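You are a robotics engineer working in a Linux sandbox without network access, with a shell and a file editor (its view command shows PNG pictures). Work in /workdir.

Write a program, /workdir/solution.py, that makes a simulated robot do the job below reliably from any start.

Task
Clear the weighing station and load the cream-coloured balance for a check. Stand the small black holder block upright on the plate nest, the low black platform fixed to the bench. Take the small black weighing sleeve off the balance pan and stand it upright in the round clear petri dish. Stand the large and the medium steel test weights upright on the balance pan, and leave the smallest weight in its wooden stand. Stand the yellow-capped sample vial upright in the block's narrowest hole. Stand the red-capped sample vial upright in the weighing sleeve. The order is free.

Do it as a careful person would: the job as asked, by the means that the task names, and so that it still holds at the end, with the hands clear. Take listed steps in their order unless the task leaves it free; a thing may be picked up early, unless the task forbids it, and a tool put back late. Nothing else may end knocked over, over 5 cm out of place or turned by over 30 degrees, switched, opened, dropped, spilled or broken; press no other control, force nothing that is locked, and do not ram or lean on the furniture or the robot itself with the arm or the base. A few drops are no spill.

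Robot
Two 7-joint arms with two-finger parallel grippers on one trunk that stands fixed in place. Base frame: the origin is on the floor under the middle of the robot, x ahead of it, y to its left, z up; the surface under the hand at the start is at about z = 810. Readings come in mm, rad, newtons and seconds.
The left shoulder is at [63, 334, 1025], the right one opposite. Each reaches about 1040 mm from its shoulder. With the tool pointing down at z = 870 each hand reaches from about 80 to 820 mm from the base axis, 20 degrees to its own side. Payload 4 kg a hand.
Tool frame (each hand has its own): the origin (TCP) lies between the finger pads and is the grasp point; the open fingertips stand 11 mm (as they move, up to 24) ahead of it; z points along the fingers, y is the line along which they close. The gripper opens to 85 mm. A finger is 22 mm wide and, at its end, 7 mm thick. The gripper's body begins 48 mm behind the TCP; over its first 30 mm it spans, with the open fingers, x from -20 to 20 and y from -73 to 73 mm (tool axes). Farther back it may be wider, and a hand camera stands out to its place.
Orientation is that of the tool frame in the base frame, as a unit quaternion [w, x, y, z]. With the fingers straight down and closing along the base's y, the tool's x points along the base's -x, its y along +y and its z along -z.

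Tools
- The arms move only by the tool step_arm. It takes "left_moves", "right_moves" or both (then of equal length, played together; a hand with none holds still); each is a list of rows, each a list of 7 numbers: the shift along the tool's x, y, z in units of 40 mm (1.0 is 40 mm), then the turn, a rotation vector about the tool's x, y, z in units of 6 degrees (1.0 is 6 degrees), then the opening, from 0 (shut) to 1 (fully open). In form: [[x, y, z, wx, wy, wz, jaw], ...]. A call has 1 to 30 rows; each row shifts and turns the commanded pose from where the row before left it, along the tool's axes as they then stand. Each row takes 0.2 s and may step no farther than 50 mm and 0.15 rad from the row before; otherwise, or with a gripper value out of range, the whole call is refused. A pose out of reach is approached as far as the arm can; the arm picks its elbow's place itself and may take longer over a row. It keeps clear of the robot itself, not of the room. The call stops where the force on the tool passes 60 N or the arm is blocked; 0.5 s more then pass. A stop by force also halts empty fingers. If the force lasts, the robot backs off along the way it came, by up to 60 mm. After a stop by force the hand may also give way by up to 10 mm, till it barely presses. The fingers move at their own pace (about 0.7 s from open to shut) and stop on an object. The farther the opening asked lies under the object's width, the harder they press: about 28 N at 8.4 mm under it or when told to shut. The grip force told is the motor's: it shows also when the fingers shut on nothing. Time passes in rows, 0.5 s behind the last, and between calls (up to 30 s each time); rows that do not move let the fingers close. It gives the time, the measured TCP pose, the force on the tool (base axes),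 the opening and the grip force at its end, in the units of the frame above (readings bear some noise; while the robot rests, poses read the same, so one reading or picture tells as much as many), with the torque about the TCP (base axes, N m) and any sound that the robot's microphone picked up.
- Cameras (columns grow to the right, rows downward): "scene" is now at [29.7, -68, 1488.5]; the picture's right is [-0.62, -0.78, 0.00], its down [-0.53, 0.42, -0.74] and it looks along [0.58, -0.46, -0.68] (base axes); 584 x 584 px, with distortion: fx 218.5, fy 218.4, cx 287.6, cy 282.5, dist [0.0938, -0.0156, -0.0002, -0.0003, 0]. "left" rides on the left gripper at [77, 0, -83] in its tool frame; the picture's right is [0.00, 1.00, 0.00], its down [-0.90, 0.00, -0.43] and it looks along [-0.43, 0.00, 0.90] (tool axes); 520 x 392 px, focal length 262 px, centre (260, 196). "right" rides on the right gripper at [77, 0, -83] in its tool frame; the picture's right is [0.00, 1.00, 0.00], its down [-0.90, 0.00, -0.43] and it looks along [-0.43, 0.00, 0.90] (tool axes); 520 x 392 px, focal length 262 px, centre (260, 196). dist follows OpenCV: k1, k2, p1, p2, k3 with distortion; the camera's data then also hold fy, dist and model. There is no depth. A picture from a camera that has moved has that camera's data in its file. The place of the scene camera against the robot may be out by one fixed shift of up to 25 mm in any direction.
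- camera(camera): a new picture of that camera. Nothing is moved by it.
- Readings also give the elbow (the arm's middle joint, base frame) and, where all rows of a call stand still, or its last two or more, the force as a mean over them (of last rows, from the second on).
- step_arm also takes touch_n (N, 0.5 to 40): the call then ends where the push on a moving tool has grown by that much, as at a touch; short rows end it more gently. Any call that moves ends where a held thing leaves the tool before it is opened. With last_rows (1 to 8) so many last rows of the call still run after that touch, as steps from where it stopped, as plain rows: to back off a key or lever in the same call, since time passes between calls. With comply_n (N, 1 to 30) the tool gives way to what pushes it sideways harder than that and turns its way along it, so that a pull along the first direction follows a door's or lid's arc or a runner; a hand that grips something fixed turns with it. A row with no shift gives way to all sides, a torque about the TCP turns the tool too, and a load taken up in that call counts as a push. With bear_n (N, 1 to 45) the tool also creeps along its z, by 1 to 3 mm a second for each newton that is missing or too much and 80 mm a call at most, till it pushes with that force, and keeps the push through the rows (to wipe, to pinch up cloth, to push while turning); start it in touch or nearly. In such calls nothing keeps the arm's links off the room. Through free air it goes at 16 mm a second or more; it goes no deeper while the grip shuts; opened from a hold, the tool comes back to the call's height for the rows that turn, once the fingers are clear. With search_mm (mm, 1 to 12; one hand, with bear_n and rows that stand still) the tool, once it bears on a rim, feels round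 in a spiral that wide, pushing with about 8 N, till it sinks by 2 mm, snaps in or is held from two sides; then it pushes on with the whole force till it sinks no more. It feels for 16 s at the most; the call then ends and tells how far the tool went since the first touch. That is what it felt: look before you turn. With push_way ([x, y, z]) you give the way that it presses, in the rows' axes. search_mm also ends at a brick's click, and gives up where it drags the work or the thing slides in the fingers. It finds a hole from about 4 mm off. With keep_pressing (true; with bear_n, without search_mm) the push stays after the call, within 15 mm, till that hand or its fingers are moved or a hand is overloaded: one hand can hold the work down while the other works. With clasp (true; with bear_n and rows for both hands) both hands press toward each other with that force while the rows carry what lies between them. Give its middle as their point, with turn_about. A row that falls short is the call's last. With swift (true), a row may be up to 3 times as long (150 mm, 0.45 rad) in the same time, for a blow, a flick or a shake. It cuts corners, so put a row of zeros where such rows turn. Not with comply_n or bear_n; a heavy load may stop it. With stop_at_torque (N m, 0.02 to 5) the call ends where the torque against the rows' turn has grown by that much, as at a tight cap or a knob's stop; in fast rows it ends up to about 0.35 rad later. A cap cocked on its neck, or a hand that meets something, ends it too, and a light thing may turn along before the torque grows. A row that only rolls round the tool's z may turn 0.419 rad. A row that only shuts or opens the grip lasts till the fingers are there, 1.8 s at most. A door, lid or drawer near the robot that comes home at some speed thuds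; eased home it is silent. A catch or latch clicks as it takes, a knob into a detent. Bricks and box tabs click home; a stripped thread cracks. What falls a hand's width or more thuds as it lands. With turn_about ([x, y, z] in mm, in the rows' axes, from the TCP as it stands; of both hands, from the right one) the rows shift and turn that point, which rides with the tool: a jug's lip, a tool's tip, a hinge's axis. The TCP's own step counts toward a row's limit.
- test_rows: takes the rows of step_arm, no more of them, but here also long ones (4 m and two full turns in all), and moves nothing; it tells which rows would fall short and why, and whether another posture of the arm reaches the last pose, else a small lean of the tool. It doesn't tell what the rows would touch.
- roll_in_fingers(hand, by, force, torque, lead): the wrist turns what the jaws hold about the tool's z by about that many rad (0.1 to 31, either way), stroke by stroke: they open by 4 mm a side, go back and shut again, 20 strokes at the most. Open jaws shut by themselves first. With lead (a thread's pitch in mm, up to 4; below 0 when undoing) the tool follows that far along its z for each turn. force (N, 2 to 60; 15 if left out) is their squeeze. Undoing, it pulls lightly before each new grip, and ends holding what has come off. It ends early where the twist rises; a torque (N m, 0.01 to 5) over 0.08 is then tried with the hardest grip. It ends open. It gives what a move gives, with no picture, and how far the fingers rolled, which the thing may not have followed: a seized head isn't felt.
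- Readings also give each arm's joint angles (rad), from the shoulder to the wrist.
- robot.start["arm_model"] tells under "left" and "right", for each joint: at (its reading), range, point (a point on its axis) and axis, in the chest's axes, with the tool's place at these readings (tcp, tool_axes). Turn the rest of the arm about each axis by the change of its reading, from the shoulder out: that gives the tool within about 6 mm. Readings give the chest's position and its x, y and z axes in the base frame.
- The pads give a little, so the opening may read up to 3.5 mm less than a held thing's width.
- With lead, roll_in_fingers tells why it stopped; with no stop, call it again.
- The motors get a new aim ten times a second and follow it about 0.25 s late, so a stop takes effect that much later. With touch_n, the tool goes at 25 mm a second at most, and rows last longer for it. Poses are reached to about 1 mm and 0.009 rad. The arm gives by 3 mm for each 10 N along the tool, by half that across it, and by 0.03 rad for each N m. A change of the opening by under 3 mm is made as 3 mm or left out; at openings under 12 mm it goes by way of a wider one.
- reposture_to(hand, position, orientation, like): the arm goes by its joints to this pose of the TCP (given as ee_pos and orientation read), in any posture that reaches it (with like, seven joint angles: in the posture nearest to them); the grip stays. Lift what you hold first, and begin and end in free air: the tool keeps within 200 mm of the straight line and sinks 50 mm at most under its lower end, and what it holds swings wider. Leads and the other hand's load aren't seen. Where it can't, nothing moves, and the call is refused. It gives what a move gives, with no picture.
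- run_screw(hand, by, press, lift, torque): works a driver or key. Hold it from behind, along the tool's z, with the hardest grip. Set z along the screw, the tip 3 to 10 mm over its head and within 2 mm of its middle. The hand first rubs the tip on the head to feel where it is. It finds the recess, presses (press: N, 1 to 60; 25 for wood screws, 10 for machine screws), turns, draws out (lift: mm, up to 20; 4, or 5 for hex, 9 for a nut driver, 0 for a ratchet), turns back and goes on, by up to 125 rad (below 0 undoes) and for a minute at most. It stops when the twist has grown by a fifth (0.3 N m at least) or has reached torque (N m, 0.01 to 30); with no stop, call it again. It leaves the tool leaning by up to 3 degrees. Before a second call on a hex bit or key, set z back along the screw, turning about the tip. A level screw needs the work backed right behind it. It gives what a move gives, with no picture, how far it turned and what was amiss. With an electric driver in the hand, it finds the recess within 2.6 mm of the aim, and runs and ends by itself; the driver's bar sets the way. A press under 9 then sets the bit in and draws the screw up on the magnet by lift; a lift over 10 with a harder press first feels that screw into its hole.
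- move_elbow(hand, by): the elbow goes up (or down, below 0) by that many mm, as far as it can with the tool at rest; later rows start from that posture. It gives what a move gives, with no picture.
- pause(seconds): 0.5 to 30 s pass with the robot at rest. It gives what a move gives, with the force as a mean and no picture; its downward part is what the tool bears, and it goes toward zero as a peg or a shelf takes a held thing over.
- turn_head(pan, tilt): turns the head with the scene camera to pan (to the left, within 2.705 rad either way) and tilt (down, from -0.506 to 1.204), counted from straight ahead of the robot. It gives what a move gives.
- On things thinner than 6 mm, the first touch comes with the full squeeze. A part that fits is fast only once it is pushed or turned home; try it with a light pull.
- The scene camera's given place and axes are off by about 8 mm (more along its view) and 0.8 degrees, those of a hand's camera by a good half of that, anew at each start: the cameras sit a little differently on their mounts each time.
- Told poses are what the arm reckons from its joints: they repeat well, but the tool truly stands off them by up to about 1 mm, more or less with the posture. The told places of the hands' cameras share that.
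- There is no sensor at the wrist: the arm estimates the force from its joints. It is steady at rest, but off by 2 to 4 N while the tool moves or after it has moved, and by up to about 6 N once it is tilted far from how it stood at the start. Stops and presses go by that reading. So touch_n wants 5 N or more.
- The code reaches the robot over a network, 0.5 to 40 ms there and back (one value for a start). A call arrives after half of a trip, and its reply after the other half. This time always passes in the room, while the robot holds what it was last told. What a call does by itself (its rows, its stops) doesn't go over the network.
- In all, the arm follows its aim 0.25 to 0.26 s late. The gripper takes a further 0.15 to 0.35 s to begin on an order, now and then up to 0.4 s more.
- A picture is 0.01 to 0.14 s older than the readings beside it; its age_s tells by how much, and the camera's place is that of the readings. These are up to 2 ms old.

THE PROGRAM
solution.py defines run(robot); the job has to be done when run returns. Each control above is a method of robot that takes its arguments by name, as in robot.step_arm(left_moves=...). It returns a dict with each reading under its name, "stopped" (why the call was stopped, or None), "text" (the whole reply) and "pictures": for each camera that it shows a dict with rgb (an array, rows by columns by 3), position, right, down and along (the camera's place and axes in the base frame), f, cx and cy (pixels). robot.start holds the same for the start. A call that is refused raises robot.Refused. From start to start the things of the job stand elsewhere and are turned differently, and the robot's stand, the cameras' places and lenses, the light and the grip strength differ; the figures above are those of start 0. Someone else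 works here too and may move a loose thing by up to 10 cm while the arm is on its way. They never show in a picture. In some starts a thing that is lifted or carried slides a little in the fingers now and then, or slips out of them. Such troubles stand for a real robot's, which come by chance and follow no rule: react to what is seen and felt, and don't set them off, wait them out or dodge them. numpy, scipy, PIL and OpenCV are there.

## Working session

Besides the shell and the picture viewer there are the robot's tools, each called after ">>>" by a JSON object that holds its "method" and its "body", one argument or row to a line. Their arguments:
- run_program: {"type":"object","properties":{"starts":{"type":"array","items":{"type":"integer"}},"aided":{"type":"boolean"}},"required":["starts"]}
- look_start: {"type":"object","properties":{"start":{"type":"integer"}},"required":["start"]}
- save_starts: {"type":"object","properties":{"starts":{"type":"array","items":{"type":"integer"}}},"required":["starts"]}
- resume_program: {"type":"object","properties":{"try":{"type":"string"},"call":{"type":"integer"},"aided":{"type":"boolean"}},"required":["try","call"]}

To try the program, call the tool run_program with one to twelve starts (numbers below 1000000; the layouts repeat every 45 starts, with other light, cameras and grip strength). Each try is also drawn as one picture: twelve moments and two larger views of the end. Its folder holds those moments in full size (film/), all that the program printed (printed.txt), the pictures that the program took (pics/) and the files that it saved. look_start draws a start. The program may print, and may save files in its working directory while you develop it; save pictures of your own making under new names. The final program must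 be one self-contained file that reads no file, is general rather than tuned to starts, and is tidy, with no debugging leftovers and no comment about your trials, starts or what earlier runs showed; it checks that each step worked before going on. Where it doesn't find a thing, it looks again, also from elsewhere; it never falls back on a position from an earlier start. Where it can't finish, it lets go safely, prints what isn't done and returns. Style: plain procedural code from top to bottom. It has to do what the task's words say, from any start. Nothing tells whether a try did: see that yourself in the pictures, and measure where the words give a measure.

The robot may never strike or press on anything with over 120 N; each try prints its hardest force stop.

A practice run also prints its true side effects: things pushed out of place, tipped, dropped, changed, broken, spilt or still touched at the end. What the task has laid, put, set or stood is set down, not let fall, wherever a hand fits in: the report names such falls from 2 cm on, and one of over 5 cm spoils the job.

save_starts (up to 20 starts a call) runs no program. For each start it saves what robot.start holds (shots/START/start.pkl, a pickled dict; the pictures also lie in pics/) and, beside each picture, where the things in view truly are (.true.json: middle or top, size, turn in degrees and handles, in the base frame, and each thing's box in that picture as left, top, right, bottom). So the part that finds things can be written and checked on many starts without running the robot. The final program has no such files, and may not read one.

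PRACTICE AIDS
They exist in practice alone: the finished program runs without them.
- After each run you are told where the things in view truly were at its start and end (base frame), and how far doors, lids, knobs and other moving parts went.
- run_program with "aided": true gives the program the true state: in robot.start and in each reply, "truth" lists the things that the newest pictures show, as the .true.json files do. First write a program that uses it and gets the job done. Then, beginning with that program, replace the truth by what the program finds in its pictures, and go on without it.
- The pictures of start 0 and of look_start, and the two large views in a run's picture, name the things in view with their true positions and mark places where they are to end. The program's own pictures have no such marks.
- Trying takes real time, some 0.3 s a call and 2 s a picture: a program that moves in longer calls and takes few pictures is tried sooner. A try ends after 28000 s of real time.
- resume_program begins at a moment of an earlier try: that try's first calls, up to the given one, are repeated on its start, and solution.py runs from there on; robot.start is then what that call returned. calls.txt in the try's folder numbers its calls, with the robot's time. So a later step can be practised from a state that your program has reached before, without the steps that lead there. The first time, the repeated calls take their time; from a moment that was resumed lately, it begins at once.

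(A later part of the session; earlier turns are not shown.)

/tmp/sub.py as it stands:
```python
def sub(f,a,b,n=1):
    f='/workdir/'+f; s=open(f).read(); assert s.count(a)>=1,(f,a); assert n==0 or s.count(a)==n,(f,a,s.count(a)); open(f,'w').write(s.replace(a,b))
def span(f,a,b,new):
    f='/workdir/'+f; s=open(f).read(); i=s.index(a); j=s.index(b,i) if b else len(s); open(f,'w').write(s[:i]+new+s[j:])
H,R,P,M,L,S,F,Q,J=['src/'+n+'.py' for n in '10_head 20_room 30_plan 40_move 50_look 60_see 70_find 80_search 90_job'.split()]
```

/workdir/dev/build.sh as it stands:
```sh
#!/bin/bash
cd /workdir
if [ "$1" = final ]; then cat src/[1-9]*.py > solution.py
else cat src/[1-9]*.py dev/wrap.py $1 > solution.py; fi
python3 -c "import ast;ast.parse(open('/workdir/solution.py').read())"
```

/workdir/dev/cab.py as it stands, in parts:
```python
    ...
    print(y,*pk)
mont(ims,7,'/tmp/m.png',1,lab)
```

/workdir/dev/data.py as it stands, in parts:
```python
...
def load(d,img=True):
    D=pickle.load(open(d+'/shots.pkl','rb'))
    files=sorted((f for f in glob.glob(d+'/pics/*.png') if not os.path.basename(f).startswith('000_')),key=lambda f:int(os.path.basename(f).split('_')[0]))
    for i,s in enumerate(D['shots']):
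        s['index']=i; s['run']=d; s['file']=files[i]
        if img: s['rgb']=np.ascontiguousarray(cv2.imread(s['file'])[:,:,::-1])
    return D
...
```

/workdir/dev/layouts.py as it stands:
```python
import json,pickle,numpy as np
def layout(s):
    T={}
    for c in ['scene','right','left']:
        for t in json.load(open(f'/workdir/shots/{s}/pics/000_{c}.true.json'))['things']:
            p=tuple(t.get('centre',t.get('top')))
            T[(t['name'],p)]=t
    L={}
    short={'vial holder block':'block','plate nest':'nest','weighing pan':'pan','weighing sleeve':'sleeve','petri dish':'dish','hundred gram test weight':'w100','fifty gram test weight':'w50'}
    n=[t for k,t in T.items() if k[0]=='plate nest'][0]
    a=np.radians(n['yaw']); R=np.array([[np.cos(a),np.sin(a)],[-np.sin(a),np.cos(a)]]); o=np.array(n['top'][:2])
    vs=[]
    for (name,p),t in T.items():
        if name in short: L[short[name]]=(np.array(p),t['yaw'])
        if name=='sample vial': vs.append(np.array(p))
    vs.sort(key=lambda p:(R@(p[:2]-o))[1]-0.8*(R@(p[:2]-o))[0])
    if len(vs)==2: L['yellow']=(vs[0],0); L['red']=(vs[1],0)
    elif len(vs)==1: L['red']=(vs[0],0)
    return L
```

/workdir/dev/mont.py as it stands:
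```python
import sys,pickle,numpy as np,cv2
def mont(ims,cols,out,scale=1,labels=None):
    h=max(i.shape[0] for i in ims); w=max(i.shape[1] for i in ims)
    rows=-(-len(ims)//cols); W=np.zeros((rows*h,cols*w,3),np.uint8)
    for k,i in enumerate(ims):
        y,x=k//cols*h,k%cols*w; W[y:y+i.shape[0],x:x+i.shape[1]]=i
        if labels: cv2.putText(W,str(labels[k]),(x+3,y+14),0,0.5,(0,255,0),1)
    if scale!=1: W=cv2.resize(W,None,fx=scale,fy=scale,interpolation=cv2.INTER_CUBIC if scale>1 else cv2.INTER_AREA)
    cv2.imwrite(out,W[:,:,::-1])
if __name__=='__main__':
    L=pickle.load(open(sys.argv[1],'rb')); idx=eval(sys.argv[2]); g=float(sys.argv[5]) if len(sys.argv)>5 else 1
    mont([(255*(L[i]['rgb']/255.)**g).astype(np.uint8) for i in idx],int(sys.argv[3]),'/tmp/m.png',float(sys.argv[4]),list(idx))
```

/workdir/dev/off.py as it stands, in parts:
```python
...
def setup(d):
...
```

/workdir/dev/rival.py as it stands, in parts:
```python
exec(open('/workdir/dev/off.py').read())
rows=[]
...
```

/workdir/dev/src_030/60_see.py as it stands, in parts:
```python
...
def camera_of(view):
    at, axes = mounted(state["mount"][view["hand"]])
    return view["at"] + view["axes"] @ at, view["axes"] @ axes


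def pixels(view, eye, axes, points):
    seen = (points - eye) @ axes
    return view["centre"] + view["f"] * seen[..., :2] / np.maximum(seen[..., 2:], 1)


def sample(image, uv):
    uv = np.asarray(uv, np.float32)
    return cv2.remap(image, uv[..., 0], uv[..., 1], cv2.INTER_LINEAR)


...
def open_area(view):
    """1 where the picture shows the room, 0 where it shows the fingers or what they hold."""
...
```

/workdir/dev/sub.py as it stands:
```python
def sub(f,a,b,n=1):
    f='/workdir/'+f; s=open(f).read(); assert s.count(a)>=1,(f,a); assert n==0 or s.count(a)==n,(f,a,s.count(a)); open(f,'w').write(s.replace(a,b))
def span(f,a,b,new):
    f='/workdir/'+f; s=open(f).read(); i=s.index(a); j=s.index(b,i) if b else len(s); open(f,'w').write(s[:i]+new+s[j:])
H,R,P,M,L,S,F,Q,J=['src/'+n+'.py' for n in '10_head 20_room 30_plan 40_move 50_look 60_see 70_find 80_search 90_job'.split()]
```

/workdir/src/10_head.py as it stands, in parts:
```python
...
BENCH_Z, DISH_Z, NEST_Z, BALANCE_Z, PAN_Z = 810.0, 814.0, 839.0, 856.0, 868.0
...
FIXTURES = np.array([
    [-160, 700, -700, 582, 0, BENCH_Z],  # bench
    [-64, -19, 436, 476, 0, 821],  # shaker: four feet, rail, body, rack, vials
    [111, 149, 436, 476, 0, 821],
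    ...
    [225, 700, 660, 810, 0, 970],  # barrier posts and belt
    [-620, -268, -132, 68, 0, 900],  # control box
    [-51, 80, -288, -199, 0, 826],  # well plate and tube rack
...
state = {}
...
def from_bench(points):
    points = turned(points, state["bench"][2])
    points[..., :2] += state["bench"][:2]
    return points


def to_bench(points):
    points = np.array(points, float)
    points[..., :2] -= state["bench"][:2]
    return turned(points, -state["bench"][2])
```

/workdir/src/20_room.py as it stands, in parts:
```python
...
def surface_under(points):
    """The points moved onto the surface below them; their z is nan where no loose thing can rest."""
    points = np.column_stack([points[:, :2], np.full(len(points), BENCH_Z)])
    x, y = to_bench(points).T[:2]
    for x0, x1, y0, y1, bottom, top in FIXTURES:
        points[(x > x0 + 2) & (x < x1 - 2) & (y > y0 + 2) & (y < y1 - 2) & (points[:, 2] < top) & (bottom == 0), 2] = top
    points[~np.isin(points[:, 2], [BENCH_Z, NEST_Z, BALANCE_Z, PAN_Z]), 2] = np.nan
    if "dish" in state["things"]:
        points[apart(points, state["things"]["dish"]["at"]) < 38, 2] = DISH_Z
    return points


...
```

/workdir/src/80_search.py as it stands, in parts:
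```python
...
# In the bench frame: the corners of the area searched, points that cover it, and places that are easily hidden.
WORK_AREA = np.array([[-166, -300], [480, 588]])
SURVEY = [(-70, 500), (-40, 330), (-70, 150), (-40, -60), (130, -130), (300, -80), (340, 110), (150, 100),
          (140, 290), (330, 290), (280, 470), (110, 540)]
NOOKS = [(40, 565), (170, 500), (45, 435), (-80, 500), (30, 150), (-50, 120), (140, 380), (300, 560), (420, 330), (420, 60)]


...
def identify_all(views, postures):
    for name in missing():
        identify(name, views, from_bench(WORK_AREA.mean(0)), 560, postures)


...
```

```bash
cd /workdir; cat src/3*.py src/4*.py
```

```text
# ---------------------------------------------------------------- choosing grips and paths

TILTS = (-30, -22, -10, 0, 10, 22, 30, 38, 46, 54, 62, 68, 74)
SWIVELS = np.arange(-150, 151, 10.0)
FINGER_LENGTH, FINGER_HALF, CORNER = 24.0, 11.0, 4.5
SLANT_RISE = 14.0


def poses_holding(hand, point, headings, tilt, hold):
    """Poses that bring `hold`, a point in the tool frame, to the given point; without headings, from all sides in reach."""
    if headings is None:
        headings = bearing(hand, point) + SWIVELS / (5 if apart(point, shoulder(hand)) > 980 else 1)
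    at = point - axes_of(headings, tilt) @ hold
    return unwound(hand, np.column_stack([at, headings, np.full(len(at), tilt)]))


def standing_grips(name, thing, cramped):
    """Ways to hold a standing thing; where room is short, also off its middle or at another height."""
    usual, other = SHAPES[name]["grips"]
    ways = [(None, SHAPES[name]["width"])]
    if name == "block":
        ways = [(thing["turn"] + np.array([0, 180]), 2 * BLOCK_HALF[1]), (thing["turn"] + np.array([90, 270]), 2 * BLOCK_HALF[0])]
    grips = []
    for tilt in TILTS:
        s, c = np.sin(np.radians(tilt)), np.cos(np.radians(tilt))
        middle = FINGER_LENGTH / 2 * s
        by_corner = np.sign(tilt) * (FINGER_LENGTH * abs(s) + FINGER_HALF * c - CORNER)
        variants = [(middle, usual, 0.0)]
        for height, extra in ((usual, 0.0), ((usual + other) / 2, 0.3), (other, 0.5)) if cramped else ():
            if name == "block":
                variants += [(middle + aside, height, extra + abs(aside) / 15) for aside in (-12, 0, 12) if aside or extra]
                continue
            variants += [(middle, height, extra)] if extra else []
            if tilt and height + 2 * FINGER_HALF * abs(s) - CORNER * abs(s) / c < 0.66 * SHAPES[name]["height"]:
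                variants += [(by_corner, height, extra + 1.6), ((middle + by_corner) / 2, height, extra + 0.6)]
        for ahead, height, extra in variants:
            hold = axes_of(0, tilt).T @ [ahead, 0, -height - FINGER_LENGTH * c - FINGER_HALF * abs(s)]
            cost = min(((tilt - 34) / 35) ** 2 if "vial" in name else ((tilt - 25) / 45) ** 2, 2) + extra
            risk = 0 if "vial" not in name else np.inf if extra else 6 * (tilt < 10)
            grips += [dict(headings=headings, width=width, gap=width + (9 if cramped else 14), tilt=tilt, hold=hold, slant=0,
                           place_tilt=tilt, place_hold=hold, lying=False, cost=cost, risk=risk) for headings, width in ways]
    return grips


def lying_grip(name, thing, turn, width, tilt, ahead, cost, quarter=0):
    """A hold with the fingertips `ahead` of a lying thing's middle; it is set down a quarter turn on, or as it lay."""
    radius, height, axes = girth(name, thing)[0], SHAPES[name]["height"], axes_of(0, tilt)
    tool = np.array([ahead, 0, max(2.5 + FINGER_HALF * abs(axes[2, 0]), radius - 8)]) - FINGER_LENGTH * axes[:, 2]
    hold, foot = -axes.T @ tool, axes.T @ ([-quarter * height / 2, 0, radius] - tool)
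    return dict(headings=np.array([thing["turn"] + turn]), width=width, gap=width + 9, tilt=tilt, hold=hold, slant=0, turn=turn,
                place_tilt=tilt + 90 * quarter, place_hold=foot if quarter else hold, lying=not quarter, cost=cost, risk=np.inf)


def lying_grips(name, thing, cramped):
    """Ways to hold a lying thing: from its top's side to stand it up, else by any part to lay it where there is room."""
    height, width = SHAPES[name]["height"], girth(name, thing)[1]
    upright, flat = [], []
    for way in (1, -1):
        for lean in (22, 30, 38, 46, 54, 62, 70):
            along = FINGER_HALF * np.cos(np.radians(lean)) - 0.28 * height
            upright.append(lying_grip(name, thing, 90 - 90 * way, width, -way * lean, way * along, 0, way))
        for tilt in (-46, -30, -15, 0, 10, 20, 30, 38, 46, 54, 62, 70):
            for share in (0, -0.3, 0.3, -0.55, 0.4):
                flat.append(lying_grip(name, thing, 90 - 90 * way, width, tilt, way * share * height, 5 + 3 * abs(share)))
            for aside in (0, -7, 7):
                flat.append(lying_grip(name, thing, 90 * way, height, tilt, aside, 6 + abs(aside) / 7))
    askew = [dict(grip, headings=grip["headings"] + [-25, -13, 13, 25], gap=grip["gap"] + 9, cost=grip["cost"] + 2) for grip in flat]
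    return upright + flat + askew if cramped else upright


def best_poses(hand, name, groups, gap, slants):
    """From each group of poses around the thing, the one with most ease and room, and its cost."""
    poses, back = np.vstack(groups), np.repeat(slants, [len(group) for group in groups])
    rise = np.where(back, SLANT_RISE, 35)
    hard = np.maximum(strain(hand, poses), strain(hand, shifted(poses, rise, back)))
    costs, within = np.where(hard < 1, 2.5 * hard ** 3 + 30 * np.maximum(hard - 0.9, 0), np.inf), np.flatnonzero(hard < 1)
    for share, weight in ((0, 0), (0.17, 4), (0.55, 0), (1, 2)):
        if len(within):
            room = clearance(hand, shifted(poses[within], share * rise[within], share * back[within]), gap, name)
            costs[within] += weight * (np.clip(1 - room / 8, 0, 1) + np.clip(1 - room / 16, 0, 1) ** 2)
            costs[within] += np.where(room < -1, np.inf, 3 * np.maximum(1.5 - room, 0))
            within = within[room >= -1]
    costs += 0.1 * ((poses[:, 3] - bearing(hand, poses)) / 60) ** 2
    for failed in state["failed"]:
        if failed["hand"] == hand:
            costs += 2 * ((apart(poses, failed["pose"]) < 40) & (abs(poses[:, 3:] - failed["pose"][3:]).max(1) < 15))
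    best, first = [], 0
    for group in groups:
        i = first + costs[first:first + len(group)].argmin()
        best.append((poses[i], costs[i]))
        first += len(group)
    return best


def picks(name, thing, cramped=False):
    """The grips that can be had on a thing, the cheapest first; where room is short, the hand may come in aslant."""
    grips, found = (lying_grips if thing["lying"] else standing_grips)(name, thing, cramped), []
    if cramped:
        grips += [dict(grip, slant=back * np.sign(grip["tilt"]), cost=grip["cost"] + 1.5)
                  for grip in grips if abs(grip["tilt"]) >= 20 for back in (14, SHAPES[name]["radius"] + 28)]
    for gap in {grip["gap"] for grip in grips}:
        alike = [grip for grip in grips if grip["gap"] == gap]
        for hand in SIDE:
            groups = [poses_holding(hand, thing["at"], grip["headings"], grip["tilt"], grip["hold"]) for grip in alike]
            for grip, (pose, cost) in zip(alike, best_poses(hand, name, groups, gap, [grip["slant"] for grip in alike])):
                if np.isfinite(cost):
                    found.append(dict(grip, hand=hand, pick=pose, cost=grip["cost"] + cost))
    return sorted(found, key=lambda grip: grip["cost"])


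def finishing(grips):
    """The grips with which the thing can go to its end place; the risk of missing that adds to their cost."""
    return [dict(grip, cost=grip["cost"] + grip["risk"], final=True) for grip in grips if np.isfinite(grip["risk"])]


def laying_headings(hand, target, grip):
    """Headings that lay a thing down with its top toward the arm, so that it can be stood up next."""
    return bearing(hand, target) + SWIVELS[abs(wrap(SWIVELS - grip["turn"])) > 115]


def best_place(name, grips, targets):
    """The cheapest plan that sets the thing down on one of the targets with one of the grips."""
    best = dict(cost=np.inf)
    for hand in SIDE:
        own = [grip for grip in grips if grip["hand"] == hand]
        for target in targets if own else []:
            groups = [poses_holding(hand, target, laying_headings(hand, target, grip) if grip["lying"] else None,
                                    grip["place_tilt"], grip["place_hold"]) for grip in own]
            for grip, (pose, cost) in zip(own, best_poses(hand, name, groups, max(grip["gap"] for grip in own), [0] * len(own))):
                if grip["cost"] + cost < best["cost"]:
                    best = dict(grip, cost=grip["cost"] + cost, place=pose, target=target)
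    return best


def seat(name):
    """Where the thing's foot belongs in its holder, as the holder stands now."""
    holder, floor, _ = HOLDERS[name]
    stand = state["things"][holder]
    return stand["at"] + turned(np.r_[NARROW_HOLE * (holder == "block"), floor], stand["turn"])


def in_place(name):
    things = state["things"]
    if name not in things or things[name]["lying"]:
        return False
    at = things[name]["at"]
    if name in HOLDERS:
        return in_place(HOLDERS[name][0]) and apart(at, seat(name)) < (31 if name == "sleeve" else 5) and abs(at[2] - seat(name)[2]) < 5
    if name == "block":
        return at[2] == NEST_Z and (abs(to_bench(at)[:2]) < [32, 16]).all()
    return name == "dish" or at[2] == PAN_Z and (abs(to_bench(at)[:2] - PAN) < [30, 22]).all()


def targets(name):
    """Free places where the thing is to end."""
    if name in HOLDERS and not in_place(HOLDERS[name][0]):
        return [from_bench([0, 0, NEST_Z + 25])]
    if "vial" in name:
        return [seat(name)]
    if name == "sleeve":
        spots = seat(name) + [[0, 0, 0]]
    elif name == "block":
        spots = from_bench([[0, 0, NEST_Z]])
    else:
        crowded = any(thing["at"][2] == PAN_Z for other, thing in state["things"].items() if other != name)
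        spots = from_bench([[*(PAN + (x, y)), PAN_Z] for x in ((-19, 19) if crowded else (17,)) for y in (-10, 10)])
    return list(spots[distance_to(loose_solids(name), spots) > SHAPES[name]["radius"] + 4])


def free_spots(name, near):
    """Places on the bench where the thing can stand well clear of everything, the nearest first."""
    x, y = np.meshgrid(np.arange(-100, 400, 50.0), np.arange(-130, 550, 50.0))
    spots = surface_under(from_bench(np.column_stack([x.ravel(), y.ravel()])))
    spots = spots[(spots[:, 2] == BENCH_Z) & (apart(spots, near) > 30)]
    spots = spots[distance_to(np.vstack([FIXED_SOLIDS[1:], loose_solids(name)]), spots) > SHAPES[name]["radius"] + 45]
    return spots[apart(spots, near).argsort()]


def plan_carry(name):
    """The best way to bring a thing to its place: in one go, or first to a spot on the bench."""
    thing, goals = state["things"][name], targets(name)
    ready = name not in HOLDERS or in_place(HOLDERS[name][0])
    for cramped in (False, True):
        grips = picks(name, thing, cramped)
        best = best_place(name, finishing(grips)[:150], goals if ready else [])
        if best["cost"] < 3.5:
            return best
    few = [grip for hand in SIDE for grip in [grip for grip in grips if grip["hand"] == hand][:12]]
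    for spot in free_spots(name, thing["at"]) if few and goals else []:
        detour = 2.5 + apart(spot, thing["at"]) / 300
        if grips[0]["cost"] + detour > best["cost"]:
            break
        first = best_place(name, few, [spot])
        if first["cost"] + detour < best["cost"]:
            there = dict(at=spot, turn=thing["turn"] + first["place"][3] - first["pick"][3], lying=first["lying"] and thing["lying"])
            again = picks(name, there)
            second = best_place(name, again, [spot]) if there["lying"] else best_place(name, finishing(again), goals)
            if first["cost"] + detour + second["cost"] < best["cost"]:
                best = dict(first, cost=first["cost"] + detour + second["cost"], final=False)
    return best


def next_carry():
    """The thing to move next and its plan: first what lies or is hard to reach, then what is easiest."""
    things, choices = state["things"], []
    for name in [name for name in things if not in_place(name) and state["tries"][name] < 14]:
        urgent = things[name]["lying"] or min(apart(things[name]["at"], shoulder(hand)) for hand in SIDE) > 990
        waits = name in HOLDERS and not in_place(HOLDERS[name][0])
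        waits |= "weight" in name and "sleeve" in things and things["sleeve"]["at"][2] == PAN_Z
        if urgent or not waits:
            plan = plan_carry(name)
            if np.isfinite(plan["cost"]):
                choices.append((plan["cost"] - 20 * urgent + 2 * state["tries"][name], name, plan))
    return min(choices, key=lambda choice: choice[0])[1:] if choices else (None, None)


def between(start, end, step, turn):
    change = np.abs(end - start)
    count = int(np.ceil(max(np.linalg.norm(change[:3]) / step, (change[3] + change[4]) / turn, 1)))
    return np.linspace(start, end, count + 1)[1:]


def route(hand, start, goal, gap, load=None):
    """Corner poses of a low, free path that rises, crosses over the loose things and comes down."""
    ends = np.array([start, goal])
    hang = FINGER_LENGTH if load is None else -(axes_at(ends) @ load.T)[:, 2].min()
    floor = BENCH_Z + SHAPES["block"]["height"] + 14 + hang
    rng, options = np.random.default_rng(0), []
    for height in np.arange(floor, HIGH + 30, 20):
        options.append([np.r_[end[:2], max(end[2], height), end[3:]] for end in ends])
    for i in range(600):
        first, last = (np.r_[end[:2], max(end[2], rng.uniform(floor - 25, floor + 120)), end[3:]] for end in ends)
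        via = first + (last - first) * rng.uniform(0.1, 0.9) + rng.normal(0, [130, 130, 0, 25, 12 * (load is None)])
        via[2] = rng.uniform(floor, HIGH + 20)
        options.append([shifted(first, back=i % 2 * rng.uniform(-30, 50)), via, shifted(last, back=i % 2 * rng.uniform(-30, 50))])

    def length(corners):
        steps = np.diff([start, *corners, goal], axis=0) * [1, 1, 1 if load is None else 3, 1, 1]
        return np.linalg.norm(steps, axis=1).sum() + 80 * len(corners)

    at_ends, options = clearance(hand, ends, gap, load=load), sorted(options, key=length)
    for limit, margin in ((0.8, 22), (0.97, 14), (1.05, 8)):
        for corners in options:
            path = np.array([start, *corners, goal])
            poses = np.vstack([between(a, b, 15, 6) for a, b in zip(path, path[1:])])
            away = apart(poses[:, None], ends) + abs(poses[:, None, 3:] - ends[:, 3:]).sum(-1)
            if (strain(hand, poses) > np.maximum(limit, (strain(hand, ends) + 0.08 - away / 1500).max(1))).any():
                continue
            needed = np.minimum(margin, (np.minimum(0.8 * at_ends, 8) - 0.3 + 0.12 * away).min(1))
            if (clearance(hand, poses, gap, load=load) >= needed).all():
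                return [pose for pose, before in zip(path[1:], path) if np.abs(pose - before).max() > 0.01]
    return None


# ---------------------------------------------------------------- moving

def tool_frame(hand):
    w, x, y, z = state["reading"][hand + "_orientation"]
    return np.array(state["reading"][hand + "_ee_pos"]), Rotation.from_quat([x, y, z, w]).as_matrix()


def pose_now(hand):
    at, axes = tool_frame(hand)
    heading = np.degrees(np.arctan2(axes[0, 1], -axes[1, 1]))
    heading = state["heading"][hand] + wrap(heading - state["heading"][hand])
    return np.r_[at, heading, np.degrees(np.arctan2(axes[2, 0], -axes[2, 2]))]


def finger_gap(hand):
    return state["reading"][hand + "_finger_gap"]


def load_of(hand):
    """Points around what the hand holds, in the tool frame, or None."""
    return state["held"]["load"] if state["held"] and state["held"]["hand"] == hand else None


def command(control, **arguments):
    """Give the robot an order; True if it was neither refused nor stopped."""
    try:
        state["reading"] = getattr(state["robot"], control)(**arguments)
    except state["robot"].Refused:
        return False
    return not state["reading"]["stopped"]


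def play(hand, rows, **options):
    rows = [[float(value) for value in (*row, state["gap"][hand] / OPEN)] for row in rows]
    return all(command("step_arm", **{hand + "_moves": rows[first:first + 30]}, **options) for first in range(0, len(rows), 30))


def steer(hand, poses, **options):
    """Take the tool through these poses, each in as few rows as it can."""
    (at, axes), rows = tool_frame(hand), []
    for pose in poses:
        shift, turn = pose[:3] - at, Rotation.from_matrix(axes.T @ axes_at(pose)).as_rotvec()
        count = 1 + int(max(np.linalg.norm(shift) / 48, np.linalg.norm(turn) / 0.14))
        for _ in range(count):
            rows.append(np.r_[shift @ axes / 40, np.degrees(turn) / 6] / count)
            axes = axes @ Rotation.from_rotvec(turn / count).as_matrix()
        at = pose[:3]
    return play(hand, rows, **options)


def move(hand, pose, step=36.0, rest=0, **options):
    """Go straight to the pose; True if the hand got there."""
    went = steer(hand, [*between(pose_now(hand), pose, step, 7.0)] + [pose] * rest, **options)
    state["heading"][hand] = pose[3] if went else pose_now(hand)[3]
    return went and np.abs(pose_now(hand) - pose).max() < 7


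def move_exactly(hand, pose):
    went = move(hand, pose, step=15, rest=2)
    for _ in range(3):
        if went and apart(pose_now(hand), pose) > 0.35:
            went = move(hand, pose, rest=2)
    return went


def set_fingers(hand, gap):
    if gap != state["gap"][hand]:
        state["gap"][hand] = gap
        play(hand, [np.zeros(6)] * 4)


def still_held(hand):
    """Whether the fingers, once they have had time to shut further, are still kept apart by the load."""
    if state["reading"]["stopped"]:
        play(hand, [np.zeros(6)] * 4)
    return finger_gap(hand) > 5


def wound_up(hand):
    joints = np.array(state["reading"][hand + "_joint angles"])
    plain = posture(hand, pose_now(hand))[2]
    return abs(joints - plain)[[0, 2]].max() > 1.2 or plain[5] > 0.5 and abs(joints - plain)[[4, 6]].max() > 1.6


def straighten_arm(hand):
    """Bring an arm that stands high above the room back to its plain elbow-up posture."""
    pose = pose_now(hand)
    x, y, z, w = Rotation.from_matrix(axes_at(pose)).as_quat()
    command("reposture_to", hand=hand, position=pose[:3].tolist(), orientation=[w, x, y, z], like=posture(hand, pose)[2].tolist())


def raise_elbow(hand):
    sunk = posture(hand, pose_now(hand))[0][2] - state["reading"][hand + "_elbow"][2]
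    if sunk > 30:
        command("move_elbow", hand=hand, by=float(sunk))


def follow(hand, goal):
    corners = route(hand, pose_now(hand), goal, finger_gap(hand), load_of(hand))
    for pose in corners or []:
        if not move(hand, pose):
            return False
        raise_elbow(hand)
    return corners is not None


def high_pose(hand, direction, radius=500.0, tilt=10.0):
    return np.r_[shoulder(hand)[:2] + turned([radius, 0], direction), HIGH, direction, tilt]


def swing(hand, goal):
    """Go round the shoulder, above everything in the room."""
    start = bearing(hand, pose_now(hand))
    arc = bearing(hand, goal) - start
    for share in np.linspace(0, 1, 2 + int(abs(arc) / 50))[1:-1]:
        move(hand, high_pose(hand, start + share * arc), step=45)
    return move(hand, goal, step=45)


def rise_high(hand):
    for _ in range(4):
        pose = pose_now(hand)
        if pose[2] > HIGH - 15 or follow(hand, high_pose(hand, bearing(hand, pose))):
            return True
        move(hand, shifted(pose_now(hand), up=40), step=10)
    return False


def park(hand):
    if not state["parked"][hand] and rise_high(hand):
        swing(hand, high_pose(hand, 75.0 * SIDE[hand]))
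        if wound_up(hand):
            straighten_arm(hand)
        state["parked"][hand] = True


def travel(hand, goal):
    """Take a hand to a pose by a free path, with the other arm out of the way."""
    park("left" if hand == "right" else "right")
    if state["parked"][hand]:
        state["parked"][hand] = False
        swing(hand, high_pose(hand, bearing(hand, goal)))
    loaded = load_of(hand) is not None
    if (loaded or not wound_up(hand)) and follow(hand, goal):
        return True
    if loaded and not still_held(hand) or not rise_high(hand):
        return False
    straighten_arm(hand)
    return follow(hand, goal)
```

```bash
cd /workdir; cat > /tmp/t.py <<'E'
exec(open('/workdir/dev/off.py').read())
V=setup('/workdir/runs/038_start4329')
def ground(v,u,w,z=810):
    eye,ax=camera_of(v); r=ax@np.array([(u-v['centre'][0])/v['f'],(w-v['centre'][1])/v['f'],1]); return to_bench(eye+r*(z-eye[2])/r[2])
for u,w in [(369,219),(519,243),(376,10)]: print(ground(V[80],u,w))
for u,w in [(229,586-392),(385,5),(440,350)]: print(ground(V[81],u,w))
# plan view of all views
x,y=np.meshgrid(np.arange(-400,620,1.),np.arange(700,-420,-1.))
P=from_bench(np.dstack([x,y,np.full_like(x,810)]))
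ims=[]
for v in V[:60]:
    if v['gap']<84: continue
    uv=pixels(v,*camera_of(v),P); a=sample(open_area(v),uv)>0.99
    a&=((P-camera_of(v)[0])@camera_of(v)[1][:,2]>50)
    im=sample(v['rgb'],uv).astype(np.float16); im[~a]=np.nan; ims.append(im)
    if len(ims)>=22: break
m=np.nan_to_num(np.nanmedian(np.array(ims,np.float32),0))
m=(255*(m/255)**.7).astype(np.uint8)
for gx in range(-400,620,100): cv2.line(m,(gx+400,0),(gx+400,10),(0,255,0)); cv2.putText(m,str(gx),(gx+400,22),0,.4,(0,255,0))
for gy in range(-400,700,100): cv2.line(m,(0,700-gy),(10,700-gy),(0,255,0)); cv2.putText(m,str(gy),(12,700-gy),0,.4,(0,255,0))
cv2.imwrite('/tmp/m.png',m[:,:,::-1])
E
python3 /tmp/t.py 2>&1 | grep -v Warn
```

```text
  m=np.nan_to_num(np.nanmedian(np.array(ims,np.float32),0))
[-161.7   154.76  810.  ]
[-311.53  160.87  810.  ]
[-161.05 -104.29  810.  ]
[-163.53  153.01  810.  ]
[-161.73    2.23  810.  ]
[-448.09  159.42  810.  ]
```

View /tmp/m.png

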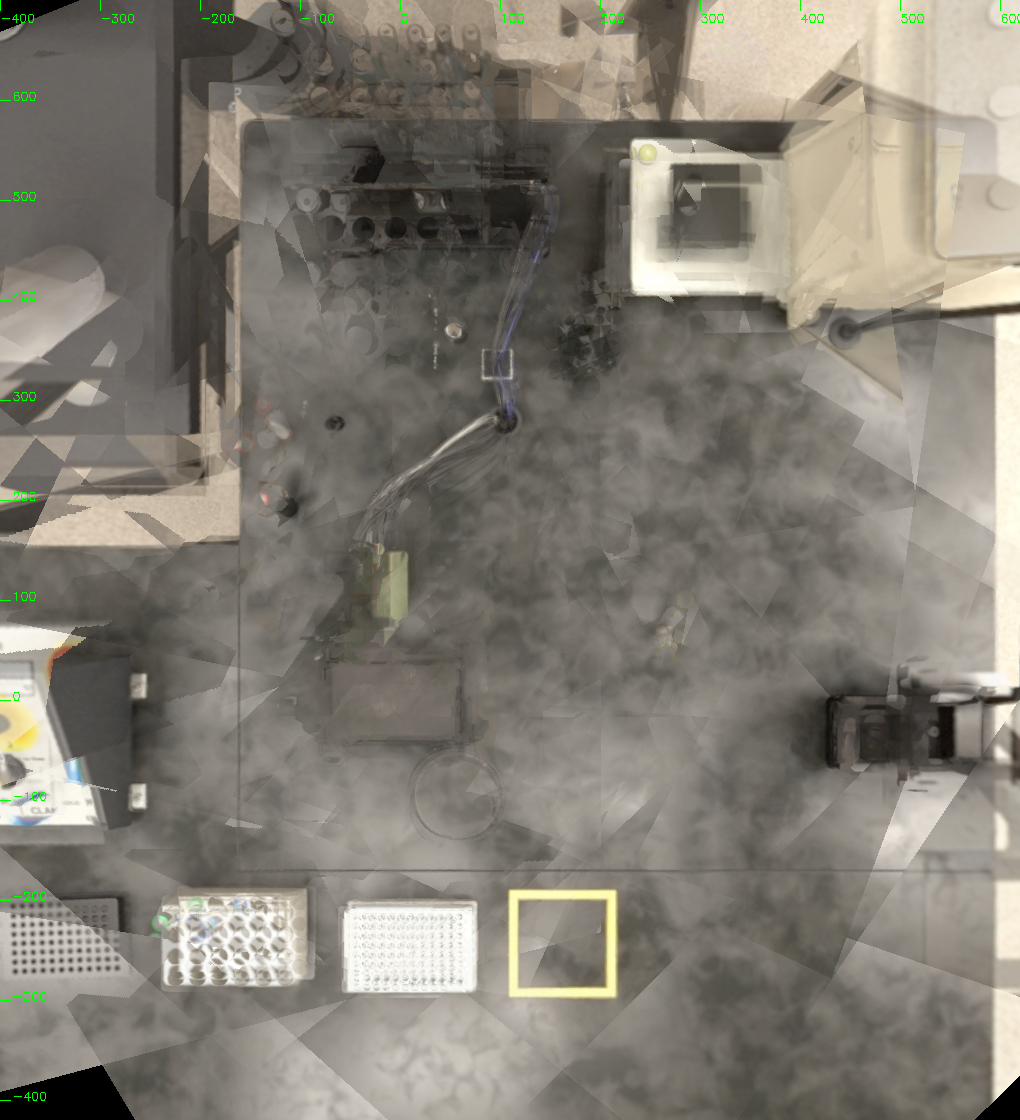

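```bash
cd /workdir; cat > /tmp/e.py <<'E'
exec(open('/workdir/dev/sub.py').read())
sub(H,"""    [-160, 700, -700, 582, 0, BENCH_Z],  # bench
""","""    [-162, 700, -700, 582, 0, BENCH_Z],  # bench and side table
    [-700, -150, -700, 158, 0, BENCH_Z],
""")
sub(H,"[-620, -268, -132, 68, 0, 900],  # control box","[-620, -268, -132, 68, 0, 900],  # control box and its lugs\n    [-272, -252, -112, 30, 0, 815],")
sub(R,"np.full(len(points), BENCH_Z)])\n    x, y = to_bench","np.zeros(len(points))])\n    x, y = to_bench")
sub(P,"FIXED_SOLIDS[1:]","FIXED_SOLIDS[2:]")
sub(Q,"WORK_AREA = np.array([[-166, -300], [480, 588]])","WORK_AREA = np.array([[-255, -300], [480, 588]])")
sub(Q,"from_bench(WORK_AREA.mean(0)), 560","from_bench(WORK_AREA.mean(0)), 580")
sub(Q,"""(30, 150), (-50, 120), (140, 380), (300, 560), (420, 330), (420, 60)]""","""(30, 150), (-50, 120), (140, 380),
         (300, 560), (420, 330), (420, 60), (-190, 50)]""")
E
python3 /tmp/e.py; cat dev/offplan.py | head -50; grep -n "FIXTURES\[0\]\|FIXED_SOLIDS" src/*.py dev/wrap.py
```

```text
import sys,time; sys.path.insert(0,'/workdir/dev')
from layouts import layout
exec(''.join(open('/workdir/src/'+f).read() for f in ['10_head.py','20_room.py','30_plan.py']))
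np.set_printoptions(suppress=True,precision=1,linewidth=200)
NM={'block':'block','sleeve':'sleeve','w100':'large weight','w50':'medium weight','yellow':'yellow vial','red':'red vial','dish':'dish'}
def setup(s):
    L=layout(s); state.update(bench=np.r_[L['nest'][0][:2],L['nest'][1]],things={},failed=[])
    for k,n in NM.items():
        if k in L: state['things'][n]=dict(at=np.r_[L[k][0][:2],PAN_Z if k=='sleeve' else BENCH_Z],turn=L[k][1],lying=False)
    if 'dish' not in L: state['things']['dish']=dict(at=from_bench([250,50,810]),turn=0,lying=False)
    if 'sleeve' not in L: state['things']['sleeve']=dict(at=from_bench([*PAN,PAN_Z]),turn=0,lying=False)
if __name__=='__main__':
  for s in eval(sys.argv[1]):
    setup(s); T=state['things']; out=[]; t0=time.time(); state['tries']={n:0 for n in SHAPES}
    for _ in range(12):
        n,p=next_carry()
        if n is None: break
        th=T.pop(n); load=(corners_of(n,th)-p['pick'][:3])@axes_of(*p['pick'][3:])
        r=route(p['hand'],shifted(p['pick'],15),shifted(p['place'],50),SHAPES[n]['width'],load)
        if p['cost']>2.5 or r is None: out.append(f"{n[:3]}:{p['hand'][0]}{p['pick'][4]:.0f}/{p['cost']:.1f}"+('' if p['final'] else 'R')+(' NOROUTE' if r is None else ''))
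        T[n]=dict(at=p['target'],turn=th['turn']+p['place'][3]-p['pick'][3],lying=False)
    out+=['FAIL '+n for n in T if not in_place(n)]
    if out: print(s,int(state['bench'][2]),' '.join(out),'%.0fs'%(time.time()-t0),flush=True)
src/20_room.py:124:FIXED_SOLIDS = fixed_solids()
src/20_room.py:156:    solids, balls = np.vstack([FIXED_SOLIDS, loose_solids(skip)]), hand_balls(gap)
src/30_plan.py:175:    spots = spots[distance_to(np.vstack([FIXED_SOLIDS[2:], loose_solids(name)]), spots) > SHAPES[name]["radius"] + 45]
src/80_search.py:61:    return spots[distance_to(FIXED_SOLIDS[:len(FIXTURES)], spots + [0, 0, 14]) > 5] if len(spots) else spots
```

```bash
cd /workdir; cat > /tmp/t.py <<'E'
import sys; sys.argv=['x','[]']
exec(open('/workdir/dev/offplan.py').read().split("if __name__")[0])
A={}
for s in range(45):
    setup(s)
    for n,t in state['things'].items(): A.setdefault(n,[]).append(to_bench(t['at'])[:2])
for n,a in A.items(): print(n,np.min(a,0),np.max(a,0))
E
python3 /tmp/t.py; time python3 dev/offplan.py "range(45)"
```

```text
block [-32.  65.] [425.  412.2]
sleeve [265. 441.] [326. 483.]
large weight [-159.    81.3] [134.  538.8]
medium weight [-145.7  203. ] [132.9 564. ]
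yellow vial [-109. -238.] [347.9 159. ]
red vial [-140.  149.] [222. 572.]
dish [  59. -100.] [398.8 159.1]
1 45 yel:r30/2.6 3s
2 0 red:l30/7.2R 12s
3 45 blo:l38/3.6R 9s
5 45 blo:l38/3.3R 6s
7 45 blo:l38/3.7R 6s
10 45 blo:r10/8.5 NOROUTE 6s
14 0 blo:r30/3.5 3s
15 45 blo:l46/3.7R 11s
16 90 red:l30/3.6 8s
17 0 red:l30/4.2R 18s
18 0 red:l30/3.9R 8s
19 0 red:r30/2.5 med:r-22/2.9 3s
21 45 blo:l38/3.3R yel:r62/2.6 10s
26 0 red:r22/3.9 13s
27 45 blo:l22/3.2R yel:r68/4.5 15s
29 45 med:r-22/4.0 9s
39 45 yel:r74/13.9R red:r54/2.7 blo:r10/5.7 9s
41 45 blo:l10/4.0R 9s
42 45 yel:l68/8.4R red:l30/10.3R 36s
real	4m40.825s
user	4m40.096s
sys	0m0.796s
```

```bash
cd /workdir; cat > /tmp/t.py <<'E'
import sys,json,glob; sys.argv=['x','[]']
exec(open('/workdir/dev/offplan.py').read().split("if __name__")[0])
A={}
for s in range(45):
    setup(s)
    for f in glob.glob(f'/workdir/shots/{s}/**/*.true.json',recursive=True):
        d=json.load(open(f)); d=d if isinstance(d,list) else d.get('things',d)
        for t in d:
            p=t.get('centre',t.get('top'))
            if p: A.setdefault(t['name'],[]).append(np.r_[to_bench(np.array(p,float))])
for n,a in A.items(): print(n,len(a),np.min(a,0),np.max(a,0))
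E
python3 /tmp/t.py
```

```text
vial holder block 135 [-32.  65. 836.] [425.  412.2 836. ]
plate nest 135 [  0.   0. 839.] [  0.   0. 839.]
weighing sleeve 135 [265. 441. 871.] [326. 483. 871.]
petri dish 129 [  59. -100.  814.] [398.8 159.1 814. ]
hundred gram test weight 129 [-159.    81.3  829. ] [134.  538.8 829. ]
weighing pan 135 [295.  461.7 868. ] [296.3 463.  868. ]
fifty gram test weight 135 [-145.7  203.   825. ] [132.9 564.  825. ]
sample vial 264 [-140. -238.  833.] [347.9 572.  833. ]
holder block narrow hole 135 [-19.  56. 835.] [406.6 427.1 835. ]
vial cap 651 [-13.4 462.  946. ] [ 88.4 523.3 946. ]
glass vial 84 [-12.  116.7 926. ] [ 88.  523.3 962. ]
rear clamp jaw 42 [ -9.2 137.9 925. ] [ -9. 139. 925.]
front clamp jaw 24 [ -9.  96. 925.] [ -9.  96. 925.]
air hose 9 [ 46. 230. 838.] [ 46. 230. 838.]
vial clamp module 12 [ -9. 124. 875.] [ -9. 124. 875.]
clamp sensor lead 6 [ 30. 231. 821.] [ 30. 231. 821.]
```

```bash
cd /workdir; cat > /tmp/t.py <<'E'
exec(open('/workdir/dev/off.py').read())
V=setup('/workdir/runs/038_start4329')
x,y=np.meshgrid(np.arange(-800,800,1.6),np.arange(750,-900,-1.6))
P=from_bench(np.dstack([x,y,np.full_like(x,810)]))
ims=[]
for v in V[:20]:
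    if v['gap']<84: continue
    uv=pixels(v,*camera_of(v),P); a=sample(open_area(v),uv)>0.99
    a&=((P-camera_of(v)[0])@camera_of(v)[1][:,2]>50)
    im=sample(v['rgb'],uv).astype(np.float16); im[~a]=np.nan; ims.append(im)
m=np.nan_to_num(np.nanmedian(np.array(ims,np.float32),0))
m=(255*(m/255)**.7).astype(np.uint8)
for gx in range(-800,800,100): u=int((gx+800)/1.6); cv2.line(m,(u,0),(u,10),(0,255,0)); cv2.putText(m,str(gx),(u,22),0,.4,(0,255,0))
for gy in range(-900,750,100): u=int((750-gy)/1.6); cv2.line(m,(0,u),(10,u),(0,255,0)); cv2.putText(m,str(gy),(12,u),0,.4,(0,255,0))
cv2.imwrite('/tmp/m.png',m[:,:,::-1])
E
python3 /tmp/t.py 2>&1 | grep -v Warn
```

```text
  m=np.nan_to_num(np.nanmedian(np.array(ims,np.float32),0))
```

View /tmp/m.png

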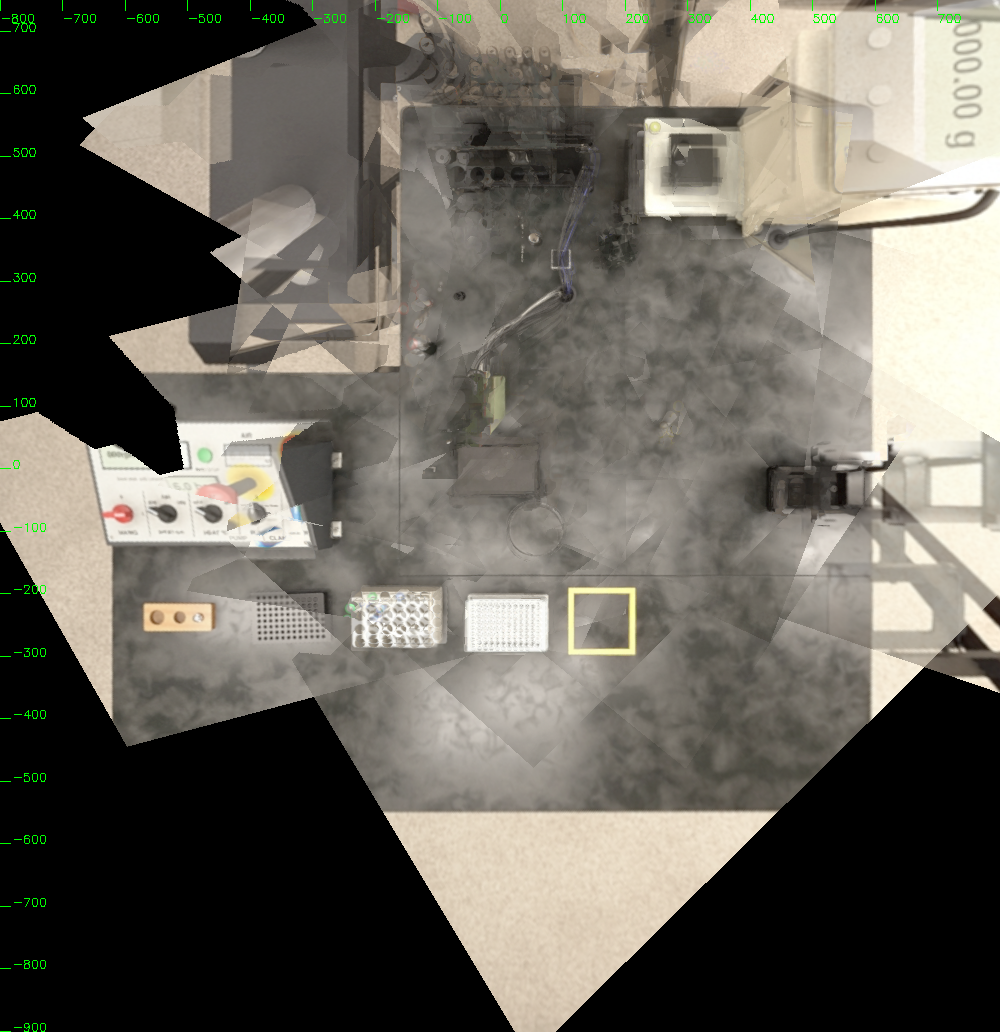

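View /workdir/start0/pics/000_scene.png

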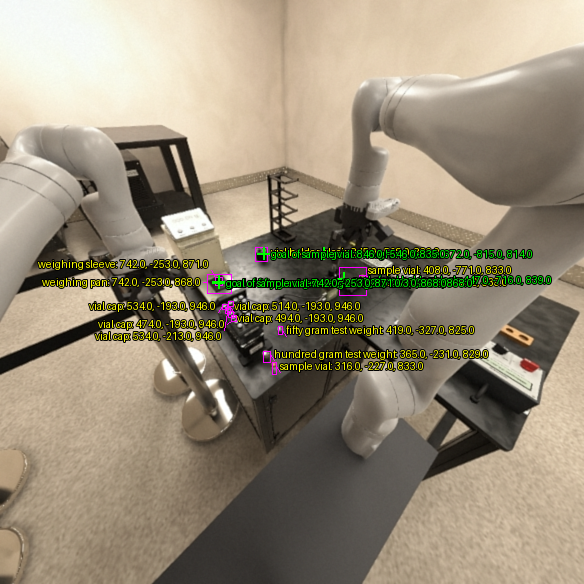

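```bash
cd /workdir; cat > /tmp/e.py <<'E'
exec(open('/workdir/dev/sub.py').read())
sub(Q,"[[-255, -300], [480, 588]]","[[-255, -345], [530, 588]]")
sub(Q,"from_bench(WORK_AREA.mean(0)), 580","from_bench(WORK_AREA.mean(0)), 620")
E
python3 /tmp/e.py; dev/build.sh; cat dev/sum.sh; sed -n 1,200p dev/wrap.py | head -120
```

```text
#!/bin/bash
# compact summary of runs: dev/sum.sh 020
for d in /workdir/runs/$1_start*; do echo "== $(basename $d): $(tail -2 $d/printed.txt | tr '\n' ' ' | cut -c1-200)"
grep -E '^## .*(> carry|> forget|FAILED|NO ROUTE|hook_in False|pick_up False|straighten)|Traceback|REFUSED' $d/log.txt | sed -E 's/^## (t[0-9]+) p[0-9]+ /\1 /; s/ pick \[.*cost/ c/; s/ gap .*//; s/> carry //; s/final True//; s/final False/ASIDE/' | cut -c1-60 | tr '\n' ';'; echo; done


# ======================= development wrapper
import pickle, time, traceback, types
LOG = open("log.txt", "w"); SHOTS = []; TRUTH = {}
def fmt(a):
    if isinstance(a, (np.ndarray, list, tuple)) and len(a) and not isinstance(a[0], (str, dict)): return str(np.round(np.array(a, float), 1).tolist()).replace(" ", "")
    if isinstance(a, (float, np.floating)): return "%.2f" % a
    return str(a)
def note(*a):
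    print("## t%.0f p%d" % (state["reading"]["time"], len(SHOTS) - 1), *[fmt(x) for x in a], file=LOG, flush=True)
def spy(robot):
    n = [0]
    def hook(name):
        def call(**k):
            n[0] += 1
            try: r = getattr(robot, name)(**k)
            except robot.Refused as e:
                print(n[0], name, "REFUSED", e, file=LOG, flush=True); raise
            if name == "camera":
                SHOTS.append(dict(call=n[0], truth=r.get("truth"), cam=k["camera"]))
                return r
            if name == "pause": return r
            h = k.get("hand") or ("left" if "left_moves" in k else "right")
            rows = k.get(h + "_moves")
            if rows is None or any(any(x[:6]) for x in rows) or len(rows) > 1 or r["stopped"]:
                extra = [l for l in r["text"].split("\n") if not l.startswith(("time", "left", "right", "chest", "head"))]
                print(n[0], name[:4], h[0], len(rows or []), "t%.1f" % r["time"], fmt(r[h + "_ee_pos"]), "F", fmt(r[h + "_contact_force"]), "gap", r[h + "_finger_gap"], r[h + "_grip_force"],
                      "q", fmt(r[h + "_joint angles"]), (r["stopped"] or "")[:110], " | ".join(l for l in extra if not l.startswith("stopped"))[:200], file=LOG, flush=True)
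            return r
        return call
    return types.SimpleNamespace(start=robot.start, Refused=robot.Refused, **{m: hook(m) for m in ("step_arm", "camera", "pause", "reposture_to", "move_elbow", "test_rows")})
_look = look
def look(hand):
    v = _look(hand); SHOTS[-1].update({k: x for k, x in v.items() if k != "rgb"}); v["truth"] = SHOTS[-1]["truth"]; v["index"] = len(SHOTS) - 1
    SHOTS[-1]["time"] = state["reading"]["time"]; SHOTS[-1]["held"] = state["held"] and state["held"]["name"]
    return v
KEY = {'block': 'vial holder block', 'sleeve': 'weighing sleeve', 'large weight': 'hundred gram test weight', 'medium weight': 'fifty gram test weight', 'red vial': 'sample vial', 'yellow vial': 'sample vial', 'dish': 'petri dish'}
def err(name, thing, views):
    c = [t for t in views[-1].get("truth") or [] if t["name"] == KEY[name]]
    if not c: return ""
    m = middle_of(name, thing); t = min(c, key=lambda t: apart(t.get("centre", t.get("top")), m))
    return "err" + fmt(m[:2] - np.array(t.get("centre", t.get("top"))[:2])) + (" tilt %s" % t["tilt"] if t.get("tilt") else "") + (" dturn %.1f" % wrap(thing["turn"] - t["yaw"]) if name == "block" else "")
def traced(fn, before=None, after=None):
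    f = globals()[fn]
    def g(*a, **k):
        if before: note(">", fn, *before(*a, **k))
        r = f(*a, **k)
        if after: note("<", fn, *after(r, *a, **k))
        return r
    globals()[fn] = g
_measure = measure
def measure(name, thing, views, reach=7, masked=True):
    s, t = _measure(name, thing, views, reach, masked)
    if reach == 7 or s > 0.85 and reach == 3: note("  measure", outline_of(name, t), "views", len(views), "r", reach, "sure", s, "bench", to_bench(t["at"]), "shift", t["at"][:2] - thing["at"][:2], err(name, t, views), "" if masked else "in hand")
    return s, t
track.__defaults__ = (measure,)
traced("carry", lambda n, p: (n, p["hand"], "pick", p["pick"], "place", p["place"], "cost", p["cost"], "final", p["final"], "gap", p["gap"]))
traced("pick_up", None, lambda r, n, p: (r, finger_gap(p["hand"])))
traced("set_down", None, lambda r, n, p: (n, "held", bool(state["held"]), finger_gap(p["hand"])))
traced("touch_down", None, lambda r, h, l, *a: (pose_now(h)[2] - l - 10,))
traced("hook_in", None, lambda r, n, p, rim: (r, pose_now(p["hand"])[2] - rim[2]))
traced("forget", lambda n: (n,))
traced("identify", None, lambda r, n, *a: (n, n in state["things"]))
traced("fit_bench", None, lambda r, v: r)
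traced("check_work", lambda: ())
traced("straighten_arm", lambda h: (h,))
traced("search_around", lambda p, n: (to_bench(p), n))
_travel, _route = travel, route
def travel(hand, goal):
    r = _travel(hand, goal)
    if not r: note("TRAVEL FAILED", hand, goal, pose_now(hand))
    return r
def route(hand, start, goal, gap, load=None):
    r = _route(hand, start, goal, gap, load)
    if r is None: note("NO ROUTE", hand, start, goal)
    return r
_run = run
def run(robot):
    t = time.time()
    try: _run(spy(robot))
    except Exception: traceback.print_exc(); traceback.print_exc(file=LOG)
    keep = [{k: x for k, x in s.items() if k in ("call", "truth", "hand", "f", "centre", "at", "axes", "gap", "held", "time", "load")} for s in SHOTS]
    pickle.dump(dict(shots=keep, bench=state["bench"], mount=state["mount"], truth0=robot.start.get("truth")), open("shots.pkl", "wb"))
    print("sim %.0f s, cpu %.0f s, %d pictures, tries %s" % (state["reading"]["time"], time.process_time(), len(SHOTS), "".join(map(str, state["tries"].values()))))
traced("swap_weights", lambda: ())
```

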